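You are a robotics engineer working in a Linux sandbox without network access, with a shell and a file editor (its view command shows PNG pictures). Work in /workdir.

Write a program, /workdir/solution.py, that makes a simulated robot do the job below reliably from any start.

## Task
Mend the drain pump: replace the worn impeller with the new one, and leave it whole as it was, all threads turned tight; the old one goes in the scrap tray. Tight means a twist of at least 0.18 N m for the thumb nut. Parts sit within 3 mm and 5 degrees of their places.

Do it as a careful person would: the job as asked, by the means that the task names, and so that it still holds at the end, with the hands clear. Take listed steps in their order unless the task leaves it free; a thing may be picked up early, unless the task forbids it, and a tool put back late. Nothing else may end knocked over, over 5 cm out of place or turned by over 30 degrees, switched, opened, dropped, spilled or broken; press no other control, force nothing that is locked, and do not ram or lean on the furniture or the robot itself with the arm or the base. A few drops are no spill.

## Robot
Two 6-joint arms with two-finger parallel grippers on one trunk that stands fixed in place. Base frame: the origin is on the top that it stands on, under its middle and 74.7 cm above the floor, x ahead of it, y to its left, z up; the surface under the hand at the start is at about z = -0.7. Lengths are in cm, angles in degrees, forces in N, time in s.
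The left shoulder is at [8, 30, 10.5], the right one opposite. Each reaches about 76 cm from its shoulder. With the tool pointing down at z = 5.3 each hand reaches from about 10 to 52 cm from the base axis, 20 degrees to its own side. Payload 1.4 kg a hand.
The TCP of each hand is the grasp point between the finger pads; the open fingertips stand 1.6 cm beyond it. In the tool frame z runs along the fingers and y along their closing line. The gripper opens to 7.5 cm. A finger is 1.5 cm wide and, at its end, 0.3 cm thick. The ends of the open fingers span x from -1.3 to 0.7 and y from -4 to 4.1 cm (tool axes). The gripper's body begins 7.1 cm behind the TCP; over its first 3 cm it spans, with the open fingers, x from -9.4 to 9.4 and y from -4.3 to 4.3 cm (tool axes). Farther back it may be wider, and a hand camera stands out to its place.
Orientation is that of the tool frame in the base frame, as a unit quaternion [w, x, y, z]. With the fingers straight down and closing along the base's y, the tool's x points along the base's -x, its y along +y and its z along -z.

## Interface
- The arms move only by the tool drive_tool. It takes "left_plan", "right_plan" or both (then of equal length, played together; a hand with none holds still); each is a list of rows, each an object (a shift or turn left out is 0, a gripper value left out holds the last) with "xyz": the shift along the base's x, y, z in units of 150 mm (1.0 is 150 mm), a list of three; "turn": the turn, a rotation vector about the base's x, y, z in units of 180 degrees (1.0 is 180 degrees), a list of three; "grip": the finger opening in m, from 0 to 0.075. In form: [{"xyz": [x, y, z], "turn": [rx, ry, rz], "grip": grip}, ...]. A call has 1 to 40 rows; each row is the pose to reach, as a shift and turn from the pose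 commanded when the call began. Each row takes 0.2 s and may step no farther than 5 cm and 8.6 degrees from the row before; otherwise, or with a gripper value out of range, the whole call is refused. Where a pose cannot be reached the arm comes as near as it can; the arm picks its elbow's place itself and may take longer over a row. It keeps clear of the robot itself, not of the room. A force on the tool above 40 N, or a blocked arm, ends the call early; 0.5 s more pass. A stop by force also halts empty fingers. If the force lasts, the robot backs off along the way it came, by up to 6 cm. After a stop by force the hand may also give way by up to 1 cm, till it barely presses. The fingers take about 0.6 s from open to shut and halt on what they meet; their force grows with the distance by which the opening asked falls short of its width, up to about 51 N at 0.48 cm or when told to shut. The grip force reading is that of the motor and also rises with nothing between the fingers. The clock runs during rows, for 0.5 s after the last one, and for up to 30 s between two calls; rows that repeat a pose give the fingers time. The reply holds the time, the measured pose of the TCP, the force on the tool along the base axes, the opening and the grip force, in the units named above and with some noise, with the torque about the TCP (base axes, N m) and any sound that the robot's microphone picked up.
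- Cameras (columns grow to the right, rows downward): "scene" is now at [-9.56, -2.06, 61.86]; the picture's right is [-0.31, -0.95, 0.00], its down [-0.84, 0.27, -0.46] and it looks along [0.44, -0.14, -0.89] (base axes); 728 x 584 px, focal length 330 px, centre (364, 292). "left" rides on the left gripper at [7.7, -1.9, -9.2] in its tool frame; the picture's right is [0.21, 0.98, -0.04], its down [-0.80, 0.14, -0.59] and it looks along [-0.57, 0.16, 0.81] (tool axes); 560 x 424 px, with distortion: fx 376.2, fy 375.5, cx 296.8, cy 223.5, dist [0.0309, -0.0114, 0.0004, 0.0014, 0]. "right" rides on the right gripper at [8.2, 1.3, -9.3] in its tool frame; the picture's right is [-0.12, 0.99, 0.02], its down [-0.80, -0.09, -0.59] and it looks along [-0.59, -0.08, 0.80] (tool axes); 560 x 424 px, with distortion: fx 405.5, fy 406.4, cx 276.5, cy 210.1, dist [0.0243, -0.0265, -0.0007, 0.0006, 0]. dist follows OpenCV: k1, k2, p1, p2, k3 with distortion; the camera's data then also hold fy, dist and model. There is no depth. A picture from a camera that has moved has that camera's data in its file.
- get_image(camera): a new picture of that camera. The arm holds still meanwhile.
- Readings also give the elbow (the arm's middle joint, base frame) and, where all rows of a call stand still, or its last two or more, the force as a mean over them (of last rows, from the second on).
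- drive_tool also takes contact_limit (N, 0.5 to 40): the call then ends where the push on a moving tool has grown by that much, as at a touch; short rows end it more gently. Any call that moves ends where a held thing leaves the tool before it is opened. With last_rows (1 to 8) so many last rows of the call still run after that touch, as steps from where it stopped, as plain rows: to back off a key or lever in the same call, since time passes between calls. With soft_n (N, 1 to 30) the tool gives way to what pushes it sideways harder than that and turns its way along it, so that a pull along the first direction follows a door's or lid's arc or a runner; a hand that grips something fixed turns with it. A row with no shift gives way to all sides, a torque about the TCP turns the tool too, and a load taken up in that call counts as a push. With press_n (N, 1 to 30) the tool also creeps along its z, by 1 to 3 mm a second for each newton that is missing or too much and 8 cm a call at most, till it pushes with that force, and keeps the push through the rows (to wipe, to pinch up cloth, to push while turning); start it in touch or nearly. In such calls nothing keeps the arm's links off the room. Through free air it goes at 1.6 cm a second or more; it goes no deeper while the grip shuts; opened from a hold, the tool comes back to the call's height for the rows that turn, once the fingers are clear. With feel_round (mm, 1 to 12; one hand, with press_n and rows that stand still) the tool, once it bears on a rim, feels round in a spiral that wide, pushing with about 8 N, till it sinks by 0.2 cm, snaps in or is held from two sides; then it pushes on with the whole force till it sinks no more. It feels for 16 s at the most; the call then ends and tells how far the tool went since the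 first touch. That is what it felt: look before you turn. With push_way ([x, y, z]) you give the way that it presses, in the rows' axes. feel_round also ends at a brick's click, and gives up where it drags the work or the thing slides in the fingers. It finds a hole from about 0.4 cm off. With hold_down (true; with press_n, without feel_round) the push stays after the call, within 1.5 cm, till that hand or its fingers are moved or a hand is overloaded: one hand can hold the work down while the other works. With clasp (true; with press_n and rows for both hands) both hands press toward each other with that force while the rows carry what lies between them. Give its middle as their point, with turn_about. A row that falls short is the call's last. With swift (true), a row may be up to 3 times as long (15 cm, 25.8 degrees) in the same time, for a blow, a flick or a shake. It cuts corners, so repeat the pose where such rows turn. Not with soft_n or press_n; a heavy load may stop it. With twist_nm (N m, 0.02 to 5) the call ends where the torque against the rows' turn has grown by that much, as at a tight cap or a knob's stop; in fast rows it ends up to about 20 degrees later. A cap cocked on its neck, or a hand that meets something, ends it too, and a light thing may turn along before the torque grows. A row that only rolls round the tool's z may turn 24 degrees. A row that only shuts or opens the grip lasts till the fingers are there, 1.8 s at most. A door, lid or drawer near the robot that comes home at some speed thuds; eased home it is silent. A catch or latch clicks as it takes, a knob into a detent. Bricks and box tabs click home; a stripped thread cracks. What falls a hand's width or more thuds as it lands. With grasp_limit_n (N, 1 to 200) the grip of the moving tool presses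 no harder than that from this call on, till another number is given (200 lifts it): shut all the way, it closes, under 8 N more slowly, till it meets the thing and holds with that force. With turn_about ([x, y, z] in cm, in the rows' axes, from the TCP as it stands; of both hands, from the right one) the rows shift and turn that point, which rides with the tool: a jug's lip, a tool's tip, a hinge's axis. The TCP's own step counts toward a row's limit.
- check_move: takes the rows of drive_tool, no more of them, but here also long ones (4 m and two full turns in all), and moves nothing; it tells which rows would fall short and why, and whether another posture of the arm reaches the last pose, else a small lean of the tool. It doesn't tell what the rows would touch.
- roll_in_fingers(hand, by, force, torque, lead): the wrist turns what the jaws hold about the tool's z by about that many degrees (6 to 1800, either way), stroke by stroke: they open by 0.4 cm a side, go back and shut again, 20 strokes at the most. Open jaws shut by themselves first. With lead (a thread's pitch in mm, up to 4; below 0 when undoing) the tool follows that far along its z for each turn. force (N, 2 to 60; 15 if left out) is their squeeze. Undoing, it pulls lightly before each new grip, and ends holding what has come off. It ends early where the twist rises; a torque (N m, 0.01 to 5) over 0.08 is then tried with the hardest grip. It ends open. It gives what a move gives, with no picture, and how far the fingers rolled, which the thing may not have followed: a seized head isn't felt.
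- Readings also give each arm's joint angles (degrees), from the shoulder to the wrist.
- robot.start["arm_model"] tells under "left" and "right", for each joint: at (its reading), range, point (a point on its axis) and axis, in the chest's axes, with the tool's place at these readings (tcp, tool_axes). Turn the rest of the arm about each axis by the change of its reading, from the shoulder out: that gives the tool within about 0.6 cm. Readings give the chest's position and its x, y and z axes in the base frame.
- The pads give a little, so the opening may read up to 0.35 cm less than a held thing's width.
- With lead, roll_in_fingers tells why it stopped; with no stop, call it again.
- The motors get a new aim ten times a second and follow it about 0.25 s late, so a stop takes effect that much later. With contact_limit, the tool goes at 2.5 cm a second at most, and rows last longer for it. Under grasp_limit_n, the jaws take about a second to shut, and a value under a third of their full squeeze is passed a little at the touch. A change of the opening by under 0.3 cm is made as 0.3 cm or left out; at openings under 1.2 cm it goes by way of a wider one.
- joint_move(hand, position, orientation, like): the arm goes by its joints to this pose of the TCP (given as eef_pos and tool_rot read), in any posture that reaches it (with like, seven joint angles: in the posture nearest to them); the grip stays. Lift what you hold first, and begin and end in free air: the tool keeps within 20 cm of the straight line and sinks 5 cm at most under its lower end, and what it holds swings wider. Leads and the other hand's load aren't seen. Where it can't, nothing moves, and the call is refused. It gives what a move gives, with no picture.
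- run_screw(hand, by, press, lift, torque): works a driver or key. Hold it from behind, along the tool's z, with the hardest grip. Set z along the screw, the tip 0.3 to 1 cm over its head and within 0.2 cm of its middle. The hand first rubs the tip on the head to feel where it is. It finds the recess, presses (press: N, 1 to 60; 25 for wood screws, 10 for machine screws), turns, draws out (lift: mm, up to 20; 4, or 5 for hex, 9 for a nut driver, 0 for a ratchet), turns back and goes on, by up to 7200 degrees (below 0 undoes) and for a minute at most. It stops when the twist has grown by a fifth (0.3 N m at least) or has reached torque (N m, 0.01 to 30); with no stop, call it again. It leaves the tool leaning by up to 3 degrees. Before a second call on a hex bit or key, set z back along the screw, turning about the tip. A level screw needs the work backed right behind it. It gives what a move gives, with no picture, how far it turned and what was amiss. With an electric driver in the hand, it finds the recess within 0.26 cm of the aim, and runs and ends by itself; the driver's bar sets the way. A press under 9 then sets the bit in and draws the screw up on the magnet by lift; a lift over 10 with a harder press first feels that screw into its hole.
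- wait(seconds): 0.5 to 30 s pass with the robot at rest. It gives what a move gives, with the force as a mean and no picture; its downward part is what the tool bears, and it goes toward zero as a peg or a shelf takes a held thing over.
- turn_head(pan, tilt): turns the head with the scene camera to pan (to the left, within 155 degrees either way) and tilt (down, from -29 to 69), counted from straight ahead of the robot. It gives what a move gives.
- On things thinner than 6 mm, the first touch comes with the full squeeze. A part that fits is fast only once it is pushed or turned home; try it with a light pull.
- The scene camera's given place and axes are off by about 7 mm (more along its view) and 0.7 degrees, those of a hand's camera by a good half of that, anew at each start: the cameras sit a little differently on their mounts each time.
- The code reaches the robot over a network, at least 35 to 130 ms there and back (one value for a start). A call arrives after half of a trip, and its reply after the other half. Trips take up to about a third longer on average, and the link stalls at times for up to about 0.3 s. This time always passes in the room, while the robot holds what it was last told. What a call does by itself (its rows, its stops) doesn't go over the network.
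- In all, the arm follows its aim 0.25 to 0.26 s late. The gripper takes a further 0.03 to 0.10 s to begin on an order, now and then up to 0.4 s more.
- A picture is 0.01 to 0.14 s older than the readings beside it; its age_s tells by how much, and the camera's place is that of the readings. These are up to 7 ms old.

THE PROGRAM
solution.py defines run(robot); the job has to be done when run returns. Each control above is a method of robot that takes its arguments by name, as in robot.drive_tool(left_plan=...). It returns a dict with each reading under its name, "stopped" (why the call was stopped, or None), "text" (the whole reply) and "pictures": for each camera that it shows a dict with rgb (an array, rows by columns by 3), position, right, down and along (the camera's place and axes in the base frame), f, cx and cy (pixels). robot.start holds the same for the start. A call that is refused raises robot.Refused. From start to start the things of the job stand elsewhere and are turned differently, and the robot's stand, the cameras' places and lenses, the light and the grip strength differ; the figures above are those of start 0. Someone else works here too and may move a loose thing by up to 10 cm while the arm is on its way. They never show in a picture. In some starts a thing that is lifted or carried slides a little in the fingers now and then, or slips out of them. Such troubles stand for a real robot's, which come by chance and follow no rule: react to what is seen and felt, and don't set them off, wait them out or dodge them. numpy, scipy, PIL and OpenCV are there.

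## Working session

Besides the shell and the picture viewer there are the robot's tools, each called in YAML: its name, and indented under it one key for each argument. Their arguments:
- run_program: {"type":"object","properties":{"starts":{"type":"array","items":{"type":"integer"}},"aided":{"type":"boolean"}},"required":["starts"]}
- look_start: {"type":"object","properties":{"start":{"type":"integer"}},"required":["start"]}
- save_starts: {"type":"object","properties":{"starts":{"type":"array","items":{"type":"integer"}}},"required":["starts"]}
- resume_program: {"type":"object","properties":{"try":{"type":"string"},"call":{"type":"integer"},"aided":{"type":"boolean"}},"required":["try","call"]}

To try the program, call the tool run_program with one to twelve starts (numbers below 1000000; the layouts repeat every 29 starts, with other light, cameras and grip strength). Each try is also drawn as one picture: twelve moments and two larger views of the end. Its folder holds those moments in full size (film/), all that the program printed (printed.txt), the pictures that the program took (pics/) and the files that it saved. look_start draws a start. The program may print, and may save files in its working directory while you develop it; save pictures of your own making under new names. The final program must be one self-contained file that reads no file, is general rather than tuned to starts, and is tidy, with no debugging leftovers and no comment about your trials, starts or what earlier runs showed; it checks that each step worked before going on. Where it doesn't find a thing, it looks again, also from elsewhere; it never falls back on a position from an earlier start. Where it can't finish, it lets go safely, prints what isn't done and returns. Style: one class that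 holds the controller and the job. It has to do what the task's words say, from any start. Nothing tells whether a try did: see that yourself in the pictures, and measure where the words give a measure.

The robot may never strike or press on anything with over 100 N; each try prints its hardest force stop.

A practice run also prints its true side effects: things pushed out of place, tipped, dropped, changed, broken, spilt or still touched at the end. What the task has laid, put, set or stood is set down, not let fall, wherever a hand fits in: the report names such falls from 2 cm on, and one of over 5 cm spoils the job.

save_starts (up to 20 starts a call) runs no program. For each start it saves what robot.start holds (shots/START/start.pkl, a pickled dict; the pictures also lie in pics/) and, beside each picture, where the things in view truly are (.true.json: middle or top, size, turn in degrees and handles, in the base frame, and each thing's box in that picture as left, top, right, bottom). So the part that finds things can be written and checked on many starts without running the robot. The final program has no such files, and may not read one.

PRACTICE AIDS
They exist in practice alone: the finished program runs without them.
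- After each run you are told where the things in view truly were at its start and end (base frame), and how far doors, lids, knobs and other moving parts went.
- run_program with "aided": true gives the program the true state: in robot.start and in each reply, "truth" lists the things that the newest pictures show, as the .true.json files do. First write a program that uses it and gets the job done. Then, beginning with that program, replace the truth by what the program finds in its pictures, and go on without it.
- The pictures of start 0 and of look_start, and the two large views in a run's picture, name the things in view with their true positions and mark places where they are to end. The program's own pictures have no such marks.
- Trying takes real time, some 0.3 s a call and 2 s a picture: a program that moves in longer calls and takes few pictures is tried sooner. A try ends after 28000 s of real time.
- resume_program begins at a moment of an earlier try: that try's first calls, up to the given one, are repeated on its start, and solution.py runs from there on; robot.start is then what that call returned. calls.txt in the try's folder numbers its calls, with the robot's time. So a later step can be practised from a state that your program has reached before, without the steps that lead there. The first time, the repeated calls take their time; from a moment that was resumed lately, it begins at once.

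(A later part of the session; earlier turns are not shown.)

```bash
cd /workdir && sed -n 1,420p src/c_job.py
```

```text
# ---------------------------------------------------------------- the job

# For each kind of part: its colour; its width between the fingers, the height of the fingertips
# over its foot and how many degrees off its y axis they may close; in how many steps of a full turn
# it fits; and the heights over its seat at which it first meets the pump and is free of it.
KINDS = {
    "thumb nut": dict(colour="blue", width=2.45, tips=0.6, slant=90, fold=24, entry=1.57, free=2.6),
    "clamp bar": dict(colour="grey", width=4.14, tips=0.4, slant=0, fold=1, entry=2.92, free=3.8),
    "housing": dict(colour="grey", width=2.9, tips=4, slant=30, fold=1, entry=1.2, free=4.5),
    "shaft clip": dict(colour="red", width=1.48, tips=0.3, slant=90, fold=24, entry=0.73, free=3.5),
    "worn impeller": dict(colour="brown", width=1.52, tips=1.75, slant=90, fold=4, entry=3.11, free=4),
    "new impeller": dict(colour="white", width=1.52, tips=1.75, slant=90, fold=4, entry=3.11, free=4),
}
VIVID = ("red", "blue")
PITCH = 0.1
THREAD = 0.65
TIGHT = 0.18
GOOD_MATCH, SURE_MATCH = 0.5, 0.66


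class PumpRepair:
    """The controller and the job. A step that fails raises RuntimeError."""

    def __init__(self, robot):
        self.robot, self.reading = robot, robot.start
        self.random = np.random.default_rng(0)
        self.arms = [Record(side=side, errors=ARM_ERRORS[0], anchor=base_error(ARM_ERRORS[0]), match=0)
                     for side in BASES]
        for self.arm in self.arms:
            self.arm.command = self.read_pose(self.arm)
            picture = robot.start["pictures"][self.arm.side]
            self.arm.mount = self.arm.stated_mount = inv(self.arm.command) @ camera_pose(picture)
            self.fit_fingers(make_view(picture, camera_pose(picture)))
        self.table = Record(name="table", solids=[TABLE], pose=up(-0.5), margin=0)
        self.trunk = Record(name="trunk", solids=sized("trunk"), pose=SAME, margin=0.2)
        self.mast = Record(name="mast", solids=sized("trunk")[2:3], pose=SAME, margin=2.5)
        self.feet = Record(name="foot plates", solids=sized("foot plates"), pose=SAME, margin=0.2)
        self.leaflet = Record(name="leaflet", pose=None, margin=0.6)
        self.tray = Record(name="scrap tray", solids=sized("scrap tray"), pose=None, margin=0.5,
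                           colour="yellow", width=10, fold=2, where="table")
        self.pump = Record(name="pump", pose=None, margin=0)
        self.plate = Record(name="base plate", solids=sized("base plate"), pose=None, margin=0)
        seats = [("thumb nut", (STUD, 0, 7.6)), ("thumb nut", (-STUD, 0, 7.6)),
                 ("clamp bar", (0, 0, 7.09)), ("housing", (0, 0, 3.93)), ("shaft clip", (0, 0, 6.59)),
                 ("worn impeller", (0, 0, 4.12)), ("new impeller", (0, 0, 4.12))]
        self.parts = [Record(name=name, seat=np.array(seat), pose=None, where="pump", margin=0,
                             **KINDS[name]) for name, seat in seats]
        *self.nuts, self.bar, self.housing, self.clip, self.worn, self.new = self.parts
        self.new.where = "table"
        self.walls = Record(name="walls", solids=[], pose=SAME, margin=0)
        self.part, self.held, self.strangers, self.wood = None, None, [], {}
        self.cells = np.stack(np.meshgrid(np.arange(-12, 56, 0.5), np.arange(-70, 70, 0.5),
                                          indexing="ij"), -1)
        self.bare = np.zeros(self.cells.shape[:2], bool)
        self.set_scale(1.0)

    # ------------------------------------------------------------ what is where

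    def set_scale(self, scale):
        self.scale = scale
        for thing in (self.pump, *self.parts):
            thing.solids = sized(thing.name, scale)
        if self.pump.pose is not None:
            self.set_pump(self.pump.pose)

    def set_pump(self, pose):
        self.pump.pose = self.plate.pose = pose
        for part in self.assembly()[2:]:
            part.pose = self.seat(part)

    def seat(self, part):
        return self.pump.pose @ shift(part.seat * self.scale)

    def assembly(self):
        return [self.pump, self.plate] + [part for part in self.parts if part.where == "pump"]

    def miss(self, part):
        """Forget the pose of a part that has fallen, but for the search."""
        part.pose, part.last_seen, part.where = None, part.pose, "fallen"

    def things(self, *but):
        """The things of the job that stand at a known place."""
        return [thing for thing in (self.leaflet, self.tray, self.pump, self.plate, *self.parts)
                if thing.pose is not None and all(thing is not other for other in (self.held, *but))]

    def obstacles(self, *but):
        """All that the working arm has to keep clear of, apart from the table."""
        idle = self.body(self.idle_arm())
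        strangers = [stranger for stranger in self.strangers
                     if clearance(np.r_[place(stranger.pose), 1][None], self.things()) > 0]
        return [*self.things(*but), self.trunk, self.mast, self.feet, self.walls, *strangers,
                lumps(idle[idle[:, 3] > 0.7])]

    def idle_arm(self):
        return self.arms[self.arm is self.arms[0]]

    def body(self, arm):
        """Balls that fill an arm and its hand as they stand."""
        joints = joint_angles(arm.side, self.read_pose(arm)) + arm.errors[:6]
        links = arm.anchor @ link_poses(arm.side, joints)
        hand = carry_balls(links[-1], hand_balls(self.reading[arm.side + "_finger_gap"]))
        return np.vstack([arm_balls(links), hand])

    def on_table(self, spots):
        return np.concatenate([spots, 0 * spots[..., :1] + self.table.pose[2, 3]], -1)

    # ------------------------------------------------------------ moving an arm

    def call(self, control, **arguments):
        try:
            reply = getattr(self.robot, control)(**arguments)
        except self.robot.Refused as refusal:
            raise RuntimeError(f"{control} was refused: {refusal}") from refusal
        if "left_eef_pos" in reply:
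            self.reading = reply
        return reply

    def read(self, name):
        return self.reading[f"{self.arm.side}_{name}"]

    def read_pose(self, arm):
        pose = shift(self.reading[arm.side + "_eef_pos"])
        pose[:3, :3] = Rotation.from_quat(np.roll(self.reading[arm.side + "_tool_rot"], -1)).as_matrix()
        return pose

    def true(self, pose):
        """Where the tool truly is when it reads this pose."""
        arm = self.arm
        return arm.anchor @ tool_pose(arm.side, joint_angles(arm.side, pose) + arm.errors[:6])

    def tool(self):
        return self.true(self.read_pose(self.arm))

    def aim(self):
        return self.true(self.arm.command)

    def joints(self, poses):
        """The joint readings at which the tool truly has these poses."""
        return joint_angles(self.arm.side, inv(self.arm.anchor) @ poses) - self.arm.errors[:6]

    def in_reach(self, poses, spare=3 * DEG):
        joints = self.joints(poses)
        return ((joints > JOINT_RANGES[0] + spare) & (joints < JOINT_RANGES[1] - spare)).all(-1)

    def leaned(self, poses):
        """The poses, with the fingers swung outward just as far as it takes to reach them."""
        poses = swung = np.array(poses)
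        outward = (place(poses) - BASES[self.arm.side]) * (1, 1, 0)
        axis = np.cross(outward / norm(outward, axis=-1, keepdims=True), Z)
        for _ in range(12):
            swing = turn(axis * 3 * DEG * ~self.in_reach(swung)[..., None])
            swung = shift(place(poses)) @ swing @ shift(-place(poses)) @ swung
        return np.where(self.in_reach(swung)[..., None, None], swung, poses)

    def room(self, poses, gap, things, load=None):
        """How clear arm, hand and load stay of the things at each pose; -inf out of reach."""
        room = np.full(poses.shape[:-2], -np.inf)
        fine = self.in_reach(poses, 2 * DEG)
        if fine.any():
            balls = hand_balls(gap)
            if load:
                balls = np.vstack([balls, carry_balls(load.hold, part_balls(load))])
            hand = carry_balls(poses[fine], balls)
            limbs = arm_balls(link_poses(self.arm.side, self.joints(poses[fine])))
            wrist, upper = hand[:, :11, None], limbs[:, None, :6]
            apart = norm((wrist - upper)[..., :3], axis=-1) - wrist[..., 3] - upper[..., 3]
            room[fine] = np.minimum(clearance(np.concatenate([hand, limbs[:, 6:]], 1), things),
                                    3 * apart.min((1, 2)) + 0.5)
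        return room

    def drive(self, poses, gap=None, **options):
        """Take the tool through the poses, a row for each; tells why it stopped early, if so."""
        arm, poses = self.arm, np.array(poses)
        if not self.in_reach(poses, -8 * DEG).all():
            raise RuntimeError("a pose is out of the arm's reach")
        targets = tool_pose(arm.side, self.joints(poses))
        for first in range(0, len(targets), 40):
            rows, last = [], np.zeros(3)
            for target in targets[first:first + 40]:
                twist = rotation(target @ inv(arm.command))
                if norm(twist - last) > np.pi:
                    twist *= 1 - 2 * np.pi / norm(twist)
                last = twist
                rows.append({"xyz": ((place(target) - place(arm.command)) / 15).round(7).tolist(),
                             "turn": (twist / np.pi).round(7).tolist()})
            if gap is not None:
                rows[0]["grip"] = min(gap, 7.5) / 100
            stopped = self.call("drive_tool", **{arm.side + "_plan": rows}, **options)["stopped"]
            arm.command = self.read_pose(arm) if stopped or "short by" in self.reading["text"] else target
            if stopped:
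                break
        if self.held and self.read("finger_force") < 15:
            self.call("wait", seconds=1.5)
        if self.held and self.read("finger_gap") < self.held.least_gap:
            part, self.held = self.held, None
            part.pose = self.tool() @ part.hold
            self.miss(part)
            raise RuntimeError(f"the {part.name} slipped out of the fingers")
        if stopped and "twist_nm" not in options:
            raise RuntimeError(stopped)
        return stopped

    def glide(self, goal, step=1.0):
        self.drive(line(self.aim(), goal, step))

    def grip(self, gap):
        self.drive([self.aim()], gap)

    def rise(self, height, step=0.7):
        self.drive(self.leaned(line(self.aim(), up(height) @ self.aim(), step)))

    def settle(self, goal, within=0.12, point=(0, 0, 0)):
        """Correct for the joints' friction till this point of the tool is at its goal."""
        for _ in range(4):
            tool = self.tool()
            here, there = carry(tool, [point])[0], carry(goal, [point])[0]
            twist = rotation(goal @ inv(tool))
            twist *= abs(twist) > np.array([0.7, 0.7, 8 * within]) * DEG
            if norm((there - here) * (1, 1, 0.4)) < within and not twist.any():
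                return
            aim = shift(there - here) @ turn(twist, here) @ self.aim()
            if norm(place(aim) - place(goal)) > 0.9:
                return
            self.glide(aim, 0.7)

    def find_way(self, goal, gap, margin):
        """Rows of a low way to a pose that keeps clear of everything known, or None."""
        side, start = self.arm.side, self.aim()
        things, ends = [self.table, *self.obstacles()], np.array([start, goal])
        inward = (BASES[side] - place(ends)) * (1, 1, 0)
        inward -= 22 * inward / norm(inward, axis=1, keepdims=True)
        best = Record(spare=[])
        ways = [(0, 0), *product((0, 0.5, 1), (7, 11, 14, 17, 19, 21))]
        for attempt in range(200):
            if attempt < len(ways):
                pull, height = ways[attempt]
                lifted = self.leaned(shift(pull * inward) @ up(np.maximum(height - ends[:, 2, 3], 0)) @ ends)
                stops = self.joints(np.array([start, *lifted, goal]))
            else:
                stops = best.stops.copy()
                stops[1:3] += (self.random.normal(size=(2, 6)) * self.random.random((2, 1))
                               * (12, 12, 10, 12, 8, 50) * DEG)
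            stops[1:3] = np.clip(stops[1:3], JOINT_RANGES[0] + 3 * DEG, JOINT_RANGES[1] - 3 * DEG)
            path = self.true(tool_pose(side, joint_path(side, stops)))
            room = self.room(path, gap, things, self.held)
            gone = np.r_[0, np.cumsum(norm(np.diff(place(path), axis=0), axis=1))]
            wanted = np.minimum(room[0] + 0.2 * gone, room[-1] + 0.2 * (gone[-1] - gone))
            wanted = np.clip(wanted - 0.3, -3, margin)
            spare = [(room - least)[2:].min(initial=0) for least in (wanted - 0.6 * abs(wanted), wanted)]
            if spare > best.spare:
                best = Record(spare=spare, stops=stops, path=path)
            if not any(spare):
                break
        self.note("travel", attempt, best.spare[-1])  #D
        return best.path[::-2][::-1] if best.spare[0] > -0.15 else None

    def travel(self, goal, gap=None, margin=1.5):
        """Go to a pose round all that is in the way."""
        self.arm.anchor = base_error(self.arm.errors)
        way = self.find_way(goal, max(gap or 0, self.read("finger_gap")), margin)
        if way is None:
            raise RuntimeError("there is no clear way for the arm")
        self.drive(way, gap)
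        command, reading = self.arm.command, self.read_pose(self.arm)
        self.arm.command = (shift(0.3 * (place(reading) - place(command)))
                            @ turn(0.3 * rotation(reading @ inv(command)), place(command)) @ command)

    def stand_clear(self):
        """Shift the hand sideways if it stands close to the leaflet."""
        if self.room(self.aim()[None], 7.5, [self.leaflet])[0] < 3:
            ways = carry(spin(Z, np.arange(0, 360, 15) * DEG), np.outer(range(1, 7), X))
            poses = self.leaned(shift(ways) @ self.aim())
            self.drive(poses[self.room(poses, 7.5, self.obstacles()).sum(1).argmax()])

    def parked(self, inward=0):
        """The hand's pose when drawn up and back, and swung by this angle toward the other arm."""
        base = BASES[self.arm.side]
        return self.leaned(shift(base) @ spin(Z, -inward * np.sign(base[1])) @ shift((19, 0, 19)) @ DOWN)

    def make_way(self, inward):
        """Park an arm before it is known what stands below it."""
        self.stand_clear()
        self.rise(19 - self.tool()[2, 3])
        self.travel(self.parked(inward))

    def touch_down(self, limit):
        """Lower the hand in small steps till something bears it."""
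        for _ in range(int(limit / 0.35) + 1):
            before = self.tool()[2, 3]
            self.rise(-0.35)
            if before - self.tool()[2, 3] < 0.12:
                return
        raise RuntimeError("nothing bears the part where it should rest")

    # ------------------------------------------------------------ seeing

    def finger_mask(self, view, tool, gap):
        layer = np.zeros_like(view.mask)
        for sign, (low, high) in product(SIGNS, ((-1.3, 2), (-5, -0.4))):
            outer = FINGER[(FINGER[:, 2] > low) & (FINGER[:, 2] < high)]
            if high < 0:
                outer = np.vstack([outer, (0.6, 2.6, -7), (-9, 2.6, -6)])
            points = (np.vstack([outer, outer * (1, 0, 1)]) + gap / 2 * Y) * (1, sign, 1)
            fill_hull(layer, project(view, carry(tool, points)))
        return grown(layer, 3)

    def look(self):
        """A picture from the working hand."""
        picture = self.call("get_image", camera=self.arm.side)["pictures"][self.arm.side]
        view = make_view(picture, self.tool() @ self.arm.mount)
        view.camera, view.mask = self.arm.side, self.finger_mask(view, self.tool(), self.read("finger_gap"))
        if self.held:
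            self.held.pose = self.tool() @ self.held.hold
        return view

    def overview(self):
        """A picture from the head."""
        picture = self.call("get_image", camera="scene")["pictures"]["scene"]
        view = make_view(picture, camera_pose(picture))
        view.camera, view.mask = "scene", silhouette(view, [self.trunk])
        for *centre, radius in np.vstack([self.body(arm) for arm in self.arms]):
            cv2.circle(view.mask, project(view, [centre])[0].astype(int).tolist(),
                       int((radius + 1) * pixels_per_cm(view, centre)), 1, -1)
        edges = carry_edges(inv(view.pose), visible_edges(view, [self.feet]))
        motion, match = align([(view, edges)], view.pose, [0.5, 0.5, 1] + [0.5 * DEG] * 3, 10,
                              dark_inside=True)
        if match > GOOD_MATCH:
            view.pose = inv(motion) @ view.pose
        self.note("overview", match, len(edges))  #D
        return view

    def fit_fingers(self, view):
        """Correct the camera's place on the hand by the outline of the fingers."""
        arm, edges = self.arm, finger_edges(self.read("finger_gap"))
        arm.view = Record(**{**vars(view), "pose": SAME})
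        edges = carry_edges(inv(arm.stated_mount), edges)
        for reach in (25, 12):
            motion, match = align([(arm.view, edges)], SAME, leeway(0.35, 0.3), reach, dark_inside=True)
            if match > arm.match:
                arm.match, arm.mount = match, arm.stated_mount @ inv(motion)
            self.note("fingers", arm.side, match, place(arm.stated_mount @ inv(motion)), rotation(motion) / DEG)  #D

    def fit(self, views, things, frame, spread, tries=1):
        """The motion that takes the things to where the views show them, and its match."""
        others = [thing for thing in (*self.things(self.leaflet), self.held)
                  if thing and all(thing is not own for own in things)]

        def sights(motion):
            moved = [Record(solids=thing.solids, pose=motion @ thing.pose) for thing in things]
            return [(view, carry_edges(inv(motion @ frame), visible_edges(view, moved, others)))
                    for view in views]

        reach = np.clip(max(spread[:3]) * pixels_per_cm(views[0], place(frame)), 2, 10)
        first, best = sights(SAME), (SAME, -1)
        for attempt in range(tries):
            guess = self.random.normal(size=6) * spread * (attempt > 1)
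            found = align(first, frame, spread, min(reach, 3) if attempt == 1 else reach, guess)
            best = max(best, found, key=lambda fit: fit[1])
            if best[1] > SURE_MATCH and attempt:
                break
        motion, match = align(sights(best[0]), best[0] @ frame, spread, 2)
        self.trace(views[0], things, motion @ best[0], others, match, len(first[0][1]))  #D
        return motion @ best[0], match

    def fit_pump(self, view, spread, tries):
        frame = self.pump.pose @ up(6)
        return self.fit([view], self.assembly(), frame, leeway(spread, 2.5 * spread), tries)

    def take_bearings(self, view):
        """Tie the arm's place to the pump as the view shows it."""
        motion, match = self.fit_pump(view, 0.15, 4)
        if match < SURE_MATCH:
            motion, match = max((motion, match), self.fit_pump(view, 0.35, 20), key=lambda fit: fit[1])
        if match > GOOD_MATCH:
            self.arm.anchor = inv(motion) @ self.arm.anchor
            view.pose = inv(motion) @ view.pose
        return match > GOOD_MATCH

    def check_hold(self, view):
        """Measure how the held part sits in the fingers; it may have slid in them."""
        part, tool = self.held, self.tool()
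        part.pose = tool @ part.hold
        sight_line = tool @ spin(Y, -35 * DEG)
        twist = (0.5 if part is self.bar else 3) * DEG
        firm = self.fit([view], [part], sight_line, np.array([0.2, 0.03, 0.02, 0.01, 0.02, twist]), 2)
        slid = self.fit([view], [part], sight_line, np.array([0.4, 0.03, 0.4, 0.02, 0.1, twist]), 15)
        motion, match = slid if slid[1] > firm[1] + 0.08 else firm
        if match < GOOD_MATCH:
            far = self.fit([view], [part], tool, np.array([1, 0.05, 1, 0.02, 0.15, twist]), 150)
            motion, match = far if far[1] > GOOD_MATCH + 0.12 else firm
        if match > GOOD_MATCH:
            part.pose = motion @ part.pose
            part.hold = inv(tool) @ part.pose
        self.note("hold", part.name, firm[1], slid[1], place(part.hold), part.hold[:2, 2] / DEG, _cmp(part.name, part.pose, part.solids))  #D
        return match > GOOD_MATCH

    def colours(self, view):
        """The view's colour layers, by the colour that the top has in it."""
        spots = self.cells[self.bare] if self.bare.any() else self.cells[44:84, 60:220]
        pixels = project(view, self.on_table(spots)).reshape(-1, 2)
        pixels = pixels[lookup(view.mask | silhouette(view, self.things()), pixels, 1) == 0]
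        if len(pixels) > 150 or view.camera not in self.wood:
            tones = view.image[pixels[:, 1].astype(int), pixels[:, 0].astype(int)]
            self.wood[view.camera] = np.log(np.median(tones if len(tones) else view.image[0], 0) + 8)
        return colours(view, self.wood[view.camera])

    def wrong_end(self, view, thing):
        """For a nut, how much of its blue end looks like brass in the view, or its brass end blue."""
        if thing.name != "thumb nut":
            return 0
        rings = corners(NUT_ENDS) * self.scale
        points = carry(thing.pose, rings)
        pixels = project(view, points)
        covered = hidden(points, place(view.pose), [thing, *self.things()]) | lookup(view.mask, pixels, 1)
        warmth = lookup(np.log((view.image[..., 0] + 8) / (view.image[..., 2] + 8)), pixels)
        return 2 * np.mean((np.where(rings[:, 2] > 1, warmth, -warmth) > 0.15) > covered)

    def shows(self, view, thing, match):
        """Whether a fit is to be believed; one of a small part also has to have its colours."""
        inside = silhouette(view, [thing]) > view.mask
```

```bash
cd /workdir && sed -n 421,830p src/c_job.py
```

```text
        layer = self.colours(view)["bluish" if thing.colour == "blue" else thing.colour]
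        coloured = layer[inside].sum() > inside.sum() / 3 and self.wrong_end(view, thing) < 0.4
        return match > GOOD_MATCH and (coloured or thing.colour not in VIVID)

    def find_pump(self, view):
        """Find the pump in a head picture by its two blue nuts."""
        layer = self.colours(view)["blue"] & (silhouette(view, [self.leaflet]) == 0)
        spots = [(area, unproject(view, centre, self.table.pose[2, 3] + PLATE + 9))
                 for area, centre, _ in patches(layer)]
        spots = [spot for area, spot in spots if 1.5 < area / pixels_per_cm(view, spot) ** 2 < 10]
        best = (0.4, None, 1.0)
        for pair in combinations(sorted(spots, key=lambda spot: spot[1]), 2):
            way = pair[0] - pair[1]
            if 0.85 < norm(way) / (2 * STUD) < 1.15:
                self.set_scale(norm(way) / (2 * STUD))
                self.set_pump(shift(np.mean(pair, 0) - 9 * Z) @ spin(Z, np.arctan2(way[1], way[0])))
                _, match = self.fit_pump(view, 0.5, 5)
                if match > best[0]:
                    best = (match, self.pump.pose, self.scale)
        if best[1] is None:
            for thing in self.assembly():
                thing.pose = None
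            return False
        self.set_scale(best[2])
        self.set_pump(best[1])
        return True

    def map_bench(self, view):
        """Find the rim of the bench; there may be a wall wherever it isn't the robot's side."""
        self.walls.pose = shift(self.on_table(self.pump.pose[:2, 3])) @ spin(Z, heading(self.pump.pose))
        mask = view.mask | grown(silhouette(view, [self.leaflet, self.feet]), 3)
        self.rim = xs, ys = find_rim(Record(**{**vars(view), "mask": mask}), self.walls.pose)
        self.walls.solids = [box(*span, (-50, 99)) for span in (
            (xs, (ys[1], 200)), ((-200, xs[0]), (-99, 99)), ((xs[1], 200), (-99, 99)))]

    def inside_rim(self, points):
        """How far inside the bench's rim the points are."""
        local, (low, high) = carry(inv(self.walls.pose), points)[..., :2], np.transpose(self.rim)
        return np.minimum(local - low, high - local).min(-1)

    def map_table(self, view):
        """Note where a head picture shows the bare top, and where things that aren't the job's."""
        wood = cv2.medianBlur(self.colours(view)["wood"].astype(np.uint8), 5)
        known = silhouette(view, [*self.things(), self.feet] + [self.held] * bool(self.held))
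        covered = grown(view.mask | known, 2)
        pixels = project(view, self.on_table(self.cells))
        self.bare = np.where(lookup(covered, pixels, 1), self.bare, lookup(wood, pixels) > 0)
        self.strangers = [stranger for stranger in self.strangers
                          if not lookup(wood > covered, project(view, [place(stranger.pose)]))]
        for area, centre, patch in patches(grown(grown(wood | covered, 6) == 0, 6)):
            spot = unproject(view, centre, self.table.pose[2, 3] + 2)
            radius = np.sqrt(area / np.pi) / pixels_per_cm(view, spot)
            if 2 < radius < 6 and wood[grown(patch, 6) > patch].mean() > 0.4:
                self.strangers = [other for other in self.strangers if norm(place(other.pose) - spot) > 2]
                self.strangers.append(Record(solids=[drum(radius, (-2, 4))], pose=shift(spot), margin=0))

    def taken(self, view, *but):
        """The pixels that show the robot or a known thing."""
        robot = [self.trunk, self.feet, *(lumps(self.body(arm)[:11]) for arm in self.arms)]
        return silhouette(view, robot + self.things(self.tray, *but) + [self.held] * bool(self.held))

    def tint(self, view, thing):
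        """The pixels that have a thing's colour and don't belong to a look-alike."""
        alike = [other for other in self.things(thing) if other.name == thing.name]
        alike += self.strangers * (thing.colour in VIVID)
        return self.colours(view)[thing.colour] > silhouette(view, alike)

    def seek(self, view, thing):
        """Search a whole picture for a thing that lies flat; sets its pose if it is there."""
        open_view = (view.mask | self.taken(view, thing)) == 0
        guesses = []
        for area, centre, patch in patches(self.tint(view, thing) & open_view):
            spot = unproject(view, centre, self.table.pose[2, 3] + 0.6)
            pose = shift(self.on_table(spot[:2]))
            whole = silhouette(view, [Record(solids=thing.solids, pose=pose)]).sum()
            if not 0.3 * whole < area < 2.5 * whole or self.inside_rim([spot]) < 1:
                continue
            for yaw in np.arange(0, 360 / thing.fold, 15) * DEG:
                guess = Record(solids=thing.solids, pose=pose @ spin(Z, yaw))
                for _ in range(3):
                    shape = silhouette(view, [guess])
                    moments = cv2.moments(shape & open_view)
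                    if moments["m00"]:
                        middle = np.array([moments["m10"], moments["m01"]]) / moments["m00"]
                        guess.pose = shift(spot - unproject(view, middle, spot[2])) @ guess.pose
                guesses.append(((shape & patch).sum() / (shape | patch).sum(), guess.pose))
        best = (1.1, None)
        for overlap, thing.pose in sorted(guesses, key=lambda entry: -entry[0])[:8]:
            thing.pose, match = self.fit_lying(view, thing)
            self.note("  seek", thing.name, view.camera, overlap, match, place(thing.pose))  #D
            if overlap + match > best[0] and min(overlap, match) > 0.45 > self.wrong_end(view, thing):
                best = (overlap + match, thing.pose)
        thing.pose = best[1]
        return thing.pose is not None

    def clues(self, view, thing):
        """A layer that tells how much each pixel speaks for a lost thing, from -1 to 1."""
        wood, taken = self.colours(view)["wood"], self.taken(view, thing, self.plate)
        doubtful = silhouette(view, [self.leaflet]) if thing.colour in VIVID else taken
        clues = np.where(self.tint(view, thing), 1 - 0.7 * doubtful, -0.3 - 0.7 * (wood > taken))
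        return cv2.GaussianBlur(clues * (view.mask == 0), (0, 0), 1.5)

    def seek_fallen(self, views, thing, spot):
        """Search several pictures for a thing that lies anyhow near a spot; sets its pose if so."""
        points = np.vstack([inner_points(thing, self.random) for _ in range(2)])
        middle, balls = shift(points.mean(0)), self.random.permutation(part_balls(thing))[:60]
        others = [self.table, self.trunk, self.feet, *self.things(self.leaflet)]

        def merit(poses):
            afloat = abs(clearance(carry_balls(poses, balls), others))
            return support(views, carry(poses, points)).mean((0, -1)) - 0.3 * np.maximum(afloat - 0.2, 0)

        def shaken(poses, size, count):
            steps = self.random.normal(size=(len(poses), count, 6)) * np.linspace(0, size, count)[:, None]
            return poses[:, None] @ middle @ shift(steps[..., :3]) @ turn(0.4 * steps[..., 3:]) @ inv(middle)

        def fitted(pose):
            thing.pose = pose
            thing.pose = pose = self.fit(views, [thing], pose @ middle, leeway(0.7, 10))[0] @ pose
            counts = np.array([len(visible_edges(view, [thing], others[3:])) + 1 for view in views])
            matches = [self.fit([view], [thing], pose @ middle, leeway(0.15, 0.3))[1]
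                       - 0.4 * self.wrong_end(view, thing) for view in views]
            match = np.average(matches, weights=counts)
            return (match + 0.3 * merit(pose) - 0.5) * counts.sum(), match, pose

        steps = self.random.normal(size=(2, 5000, 3))
        poses = shift(spot + 2.5 * steps[0]) @ turn(1.6 * steps[1]) @ inv(middle)
        poses = poses[np.argsort(-merit(poses))[:60]]
        for size in np.geomspace(1.5, 0.2, 20):
            poses = shaken(poses, size, 25)
            poses = poses[range(60), merit(poses).argmax(1)]
        poses, fits = poses[np.argsort(-merit(poses))[:24]], []
        ways_up = (SAME, turn(np.pi * Y, place(thing.solids[0].pose)))
        for _ in range(3):
            fits = sorted([*fits, *map(fitted, poses.reshape(-1, 4, 4))], key=lambda fit: -fit[0])
            poses = shaken(np.array([fit[2] @ way for fit in fits[:3] for way in ways_up]), 0.5, 3)
        evidence, match, pose = fits[0]
        self.note("fallen", thing.name, len(views), evidence, match, merit(pose), _cmp(thing.name, pose, thing.solids))  #D
        thing.pose = pose if evidence > 20 and match > GOOD_MATCH and merit(pose) > 0.1 else None
        return thing.pose is not None

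    def fit_lying(self, view, thing):
        """The pose in which the view shows a thing that lies flat near its known place."""
        foot = shift(self.on_table(thing.pose[:2, 3])) @ up(TRAY_FLOOR * (thing.where == "tray"))
        thing.pose = foot @ spin(Z, heading(thing.pose))
        spread = np.array([0.5, 0.5, 0.1, 0.3 * DEG, 0.3 * DEG, 6 * DEG])
        motion, match = self.fit([view], [thing], foot, spread, 6)
        return motion @ thing.pose, match

    def face_outlet(self, view):
        """Turn the housing's pose to where the view shows the outlet, which alone tells its turn."""
        housing, fits = self.housing, []
        for housing.pose in housing.pose @ spin(Z, np.arange(0, 360, 3) * DEG):
            outlet = Record(solids=housing.solids[-1:], pose=housing.pose)
            edges = carry_edges(inv(outlet.pose), visible_edges(view, [outlet], self.things(self.leaflet)))
            _, match = align([(view, edges)], outlet.pose, leeway(0.03, 0.5), 3)
            fits.append((len(edges) * (match - 0.45) + 10 * (not fits), outlet.pose))
        housing.pose = max(fits, key=lambda fit: fit[0])[1]
        self.note("outlet", fits[0][0], max(fit[0] for fit in fits[3:-2]), np.argmax([fit[0] for fit in fits]))  #D

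    def seated(self, view, part):
        """Whether the view shows a part in its place on the pump; if not, it counts as fallen."""
        seat, fits = self.seat(part), []
        if lookup(view.mask, project(view, carry(seat, part_balls(part)[:, :3])), 1).mean() > 0.6:
            part.pose, part.where = None, "fallen"
            return False
        part.pose, part.where = seat, "pump"
        self.take_bearings(view)
        for yaw in range(0, 90, 5) if part.fold == 4 else [0]:
            part.pose = seat @ spin(Z, yaw * DEG)
            motion, match = self.fit([view], [part], seat, leeway(0.1, 1.5), 3)
            fits.append((motion @ part.pose, match))
        part.pose, match = max(fits, key=lambda fit: fit[1])
        if part is self.housing:
            self.face_outlet(view)
        error, eye = inv(seat) @ part.pose, place(inv(seat) @ view.pose)
        self.note("seated", part.name, match, place(error), rotation(error) / DEG, _cmp(part.name, seat, part.solids))  #D
        askew = max(tilt(error), abs(heading(error)) * (part.fold == 1))
        aside = max(norm(np.cross(place(error), eye)) / norm(eye), norm(place(error)) / 2)
        there = self.shows(view, part, match - 0.08) and aside < 0.28 and askew < 5 * DEG
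        part.pose, part.where = (seat, "pump") if there else (None, "fallen")
        return there

    def inspect(self, spot, views):
        """Bring the hand camera to a clear view of a spot, from another side than in the views."""
        gap = self.read("finger_gap") if self.held else 7.5
        points = spot + 4 * np.array([0 * X, X, -X, Y, -Y])
        ways = spin(Z, self.random.uniform(0, 2 * np.pi, 600)) @ spin(Y, self.random.uniform(-0.5, 0.3, 600))
        poses = shift(spot) @ ways @ shift(self.random.uniform((-22, 0, 7), (0, 0, 20), (600, 3))) @ DOWN
        poses = poses[self.room(poses, gap, [self.table, *self.obstacles()], self.held) > 3.5]
        eyes = place(poses @ self.arm.mount)
        clear = [1 - hidden(points, eye, self.obstacles()).mean() for eye in eyes]
        fresh = np.min([norm(eyes - place(view.pose), axis=1) for view in views], axis=0)
        worth = (self.sight(poses, points, gap) * clear + 0.03 * np.minimum(fresh, 15)
                 - 0.025 * norm(eyes - spot, axis=1))
        for pose in poses[np.argsort(-worth)[:3]]:
            if self.find_way(pose, gap, 4) is not None:
                return self.travel(pose, None if self.held else gap, 4)

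    def search(self, thing):
        """Look for a lost thing wherever it can still be, first where its colour shows."""
        air = carry(self.pump.pose, np.mgrid[-8:9:1.5, -8:9:1.5, 1:13:1.5].reshape(3, -1).T)
        spots = np.vstack([self.on_table(self.cells.reshape(-1, 2)) + 0.8 * Z, air])
        inside = clearance(np.c_[spots, 0 * spots[:, 0]][:, None], [self.leaflet, self.plate]) < 0
        spots = spots[(self.inside_rim(spots) > 1) & ~inside]
        around = spots[:, None] + corners(drum(0.5 * thing.solids[0].half[1], (0, 0)))[::2]
        hope = -0.015 * norm((spots - place(thing.last_seen))[:, :2], axis=1)
        views, votes, dropped = [], 0, thing.where == "fallen" and thing is not self.tray
        for _ in range(20):
            head = self.overview()
            views.append(self.look())
            if (self.seated(views[-1], thing) if dropped
                    else self.seek(views[-1], thing) or self.seek(head, thing)):
                return head
            head.clues, views[-1].clues = self.clues(head, thing), self.clues(views[-1], thing)
            clues = support([head, views[-1]], around)
            votes += (np.maximum(clues.mean(-1) - 0.3, 0) + 2 * np.minimum(clues.max(-1) + 0.3, 0)).sum(0)
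            spot = spots[(hope + np.tanh(votes)).argmax()]
            showing = [view for view in views if not lookup(view.mask, project(view, [spot]), 1)]
            self.note("inspect", thing.name, spot, votes[(hope + np.tanh(votes)).argmax()], len(showing))  #D
            if len(showing) > 3 and self.seek_fallen(showing[-5:], thing, spot):
                return head
            hope -= 0.15 * (norm(spots - spot, axis=1) < 6)
            self.inspect(place(self.seat(thing)) if dropped and len(views) % 6 == 1 else spot, views)
        raise RuntimeError(f"the {thing.name} is not to be seen")

    def find(self, thing):
        """Find a lost thing and note how it lies."""
        self.map_table(self.search(thing))
        if thing.where == "pump":
            return
        flat = tilt(thing.pose) < 4 * DEG and thing.pose[2, 3] < self.table.pose[2, 3] + 0.35
        thing.where = "table" if flat else "fallen"
        if thing is self.worn and self.tray.pose is not None:
            if (abs(carry(inv(self.tray.pose) @ thing.pose, part_balls(thing)[:, :3])) < (6.5, 5, 5)).all():
                thing.where = "tray"
        self.keep_ends(thing)
        self.note("found", thing.name, thing.where, _cmp(thing.name, thing.pose, thing.solids))  #D

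    def keep_ends(self, thing):
        """The bar's ends look alike, so it is taken to have turned as little as may be."""
        if thing is self.bar and thing.pose[:3, 0] @ thing.last_seen[:3, 0] < 0:
            thing.pose = thing.pose @ HALF_TURN

    # ------------------------------------------------------------ getting ready

    def survey(self):
        """Find the things of the job and calibrate the nearer arm on the pump."""
        views = [self.overview()]
        self.leaflet.pose, size = find_leaflet(views[0], self.table.pose[2, 3])
        self.leaflet.solids = sized("leaflet", size)
        self.arm = self.arms[int(self.reading["head pan, tilt"][0] < 0)]
        swings = [45, 85, 0]
        while not self.find_pump(views[-1]):
            if not swings:
                raise RuntimeError("the pump is not to be seen")
            self.make_way(swings.pop(0) * DEG)
            views.append(self.overview())
        self.map_bench(views[-1])
        self.arm = min(self.arms, key=lambda arm: norm(place(self.pump.pose) - BASES[arm.side]))
        self.stand_clear()
        self.calibrate()
        views.append(self.overview())
        missing = [thing for thing in (self.tray, self.new)
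                   if not any(self.seek(view, thing) for view in views[::-1])]
        for view in views:
            self.map_table(view)
        for thing in missing:
            thing.last_seen = self.pump.pose
            self.find(thing)
        self.free_tray()

    def free_tray(self):
        """Swing the idle arm outward if it stands by the tray and the walls leave room."""
        self.arm, swings = self.idle_arm(), np.array([-30, -20]) * DEG
        if abs(self.tray.pose[1, 3] - BASES[self.arm.side][1]) < 30:
            for swing in swings[self.room(self.parked(swings), 7.5, self.obstacles()) > 3][:1]:
                with suppress(RuntimeError):
                    self.make_way(swing)
        self.arm = self.idle_arm()

    def sight(self, poses, points, gap):
        """The share of the points that the hand camera would see from each pose."""
        view = Record(**{**vars(self.arm.view), "pose": self.arm.mount})
        pixels = project(view, carry(inv(poses), points))
        return (lookup(self.finger_mask(view, SAME, gap), pixels, 1) == 0).mean(-1)

    def landmarks(self):
        return np.vstack([carry(thing.pose, part_balls(thing)[:, :3]) for thing in self.assembly()])

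    def calibrate(self):
        """Look at the pump from several sides; solve for the arm's errors and the pump's place."""
        arm, rough, visited, sightings = self.arm, self.pump.pose, [], []
        while len(sightings) < 7:
            margin = 2.5 if len(sightings) < 3 else 2
            poses = self.leaned([shift(place(self.pump.pose)) @ spin(Z, yaw * DEG)
                                 @ shift((-back, 0, height)) @ spin(Y, -lean * DEG) @ DOWN
                                 for yaw in range(0, 360, 15) for back, height, lean in
                                 ((0, 15.5, 0), (4, 15.5, 0), (8, 15, 10), (12, 13, 20), (12, 7, 10))])
            seen = self.sight(poses, self.landmarks(), 7.5)
            seen *= self.room(poses, 7.5, self.obstacles()) > margin
            if len(visited) > 20 or not seen.any():
                raise RuntimeError("the hand camera can't make out the pump")
            poses, seen = poses[seen > 0.7 * seen.max()], seen[seen > 0.7 * seen.max()]
            joints = self.joints(poses) * (1, 1, 1, 1, 1, 0.4)
            if visited:
                worth = seen * norm(joints[:, None] - visited, axis=2).min(1)
            else:
                worth = seen - 0.3 * abs(joints[:, 5]) - tilt(poses @ DOWN)
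            visited.append(joints[worth.argmax()])
            if self.find_way(poses[worth.argmax()], 7.5, margin) is None:
                continue
            self.travel(poses[worth.argmax()], 7.5, margin)
            view = self.look()
            self.fit_fingers(view)
            view.pose = self.tool() @ arm.mount
            motion, match = self.fit_pump(view, 1.2 / (1 + 0.6 * len(sightings)), 50)
            if match > GOOD_MATCH:
                view.pose, view.joints = inv(motion) @ view.pose, joint_angles(arm.side, self.read_pose(arm))
                view.scale, view.pump = self.measure_scale(view), inv(view.pose) @ self.pump.pose
                sightings.append(view)
                self.set_scale(np.median([view.scale for view in sightings]))
                rough = rough @ self.face_pump(sightings)
                self.solve_arm(sightings, rough)

    def measure_scale(self, view):
        """The size of the pump at which it seems just as far off as its plate, which is of one size."""
        for _ in range(3):
            spread, frame = leeway(0.4, 0.1), self.pump.pose
            plate, pump = (norm(place(inv(view.pose) @ self.fit([view], things, frame, spread, 4)[0] @ frame))
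                           for things in ([self.plate], [self.pump, *self.assembly()[2:]]))
            self.set_scale(self.scale * plate / pump)
            view.pose = inv(self.fit_pump(view, 0.4, 5)[0]) @ view.pose
        return self.scale

    def face_pump(self, views):
        """Fit the pump to each view both ways round; keeps the better and tells its turn."""
        def fits(way):
            for view in views:
                view.pose = self.pump.pose @ inv(view.pump @ way)
                motion, match = self.fit_pump(view, 0.3, 2)
                yield match, inv(view.pose) @ motion @ self.pump.pose

        tried = [(*zip(*fits(way)), way) for way in (SAME, HALF_TURN)]
        _, poses, way = max(tried, key=lambda entry: sum(entry[0]))
        self.note("face", [np.mean(entry[0]) for entry in tried])  #D
        for view, view.pump in zip(views, poses):
            view.pose = self.pump.pose @ inv(view.pump)
        return way

    def solve_arm(self, views, rough):
        """Fit the arm's errors and the pump's pose to the views and to the head's rough pose."""
        arm = self.arm
        joints, seen = np.array([view.joints for view in views]), np.array([view.pump for view in views])
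        usual = np.r_[ARM_ERRORS[0], place(rough), heading(rough)]
        spread = np.r_[ARM_ERRORS[1], 0.25, 0.25, 0.3, 0.7 * DEG]

        def pump(state):
            return shift(state[11:14]) @ spin(Z, state[14])

        def misfit(state):
            cameras = base_error(state) @ tool_pose(arm.side, joints + state[:6]) @ arm.mount
            error = inv(pump(state) @ up(6)) @ cameras @ seen @ up(6)
            return np.r_[place(error).ravel() / 0.08, rotation(error).ravel() / (0.25 * DEG),
                         (state - usual) / spread]

        state = least_squares(misfit, usual, loss="soft_l1", f_scale=2, x_scale=spread).x
        self.note("solve", state[:6] / DEG, state[6:9], state[9:11] / DEG, round(self.scale, 4), "rms", misfit(state)[:-15].reshape(2, -1).std(1))  #D
        arm.errors, arm.anchor = state[:11], base_error(state)
        self.set_pump(pump(state))
        self.table.pose = up(state[13] - PLATE)

    # ------------------------------------------------------------ taking a part

    def blind(self, poses):
        """How much of what lies between the fingers the leaflet hides as the hand nears the poses."""
        eyes = place(poses @ up(-4) @ self.arm.mount)
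        return np.mean([hidden(place(poses @ shift(2 * way)), eyes, [self.leaflet]) for way in (X, Y, -Y)], 0)

    def rate(self, poses, part):
        """How good the hand's poses at a part are: clear of all else, and easy on the wrist."""
        gap, near = self.opening(part), [thing for thing in self.assembly() if thing is not part]
        close = self.room(poses, gap, near)
        far = np.minimum(self.room(poses, gap, self.obstacles(part, *near)),
                         self.room(self.leaned(up(part.free) @ poses), gap, self.obstacles(part, *near)))
        worth = 3 * np.minimum(close, 0.5) + np.minimum(far, 2.5) - 0.4 * abs(self.joints(poses)[:, 5])
        return np.where(np.minimum(close, far) > -0.3, worth - 6 * self.blind(poses), -np.inf)

    def rate_at_pump(self, poses, part):
        """Like rate, but the camera should also see the pump, and a nut needs room to turn."""
        worth = self.rate(poses, part) + 3 * self.sight(up(2) @ poses, self.landmarks(), part.width)
        if part.name == "thumb nut":
            worth -= 20 * norm(poses[:, None, :3, 0] - self.stroke(part)[:, :3, 0], axis=2).min(1)
        return worth

    def choose(self, options, worth, part):
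        if np.isinf(worth.max()):
            raise RuntimeError(f"there is no room for the hand at the {part.name}")
        return options[worth.argmax()]

    def opening(self, part):
        return part.span + OPENING

    def grasps(self, part):
        """The tool's poses in the frame of a part at which the fingers can take it."""
        angles = np.arange(0, 360, 15)
        angles = angles[np.minimum(angles % 180, -angles % 180) <= part.slant] * DEG
        return spin(Z, angles) @ shift((-0.15, 0, part.tips * self.scale + FINGERTIP)) @ DOWN

    def odd_grasp(self, part):
```

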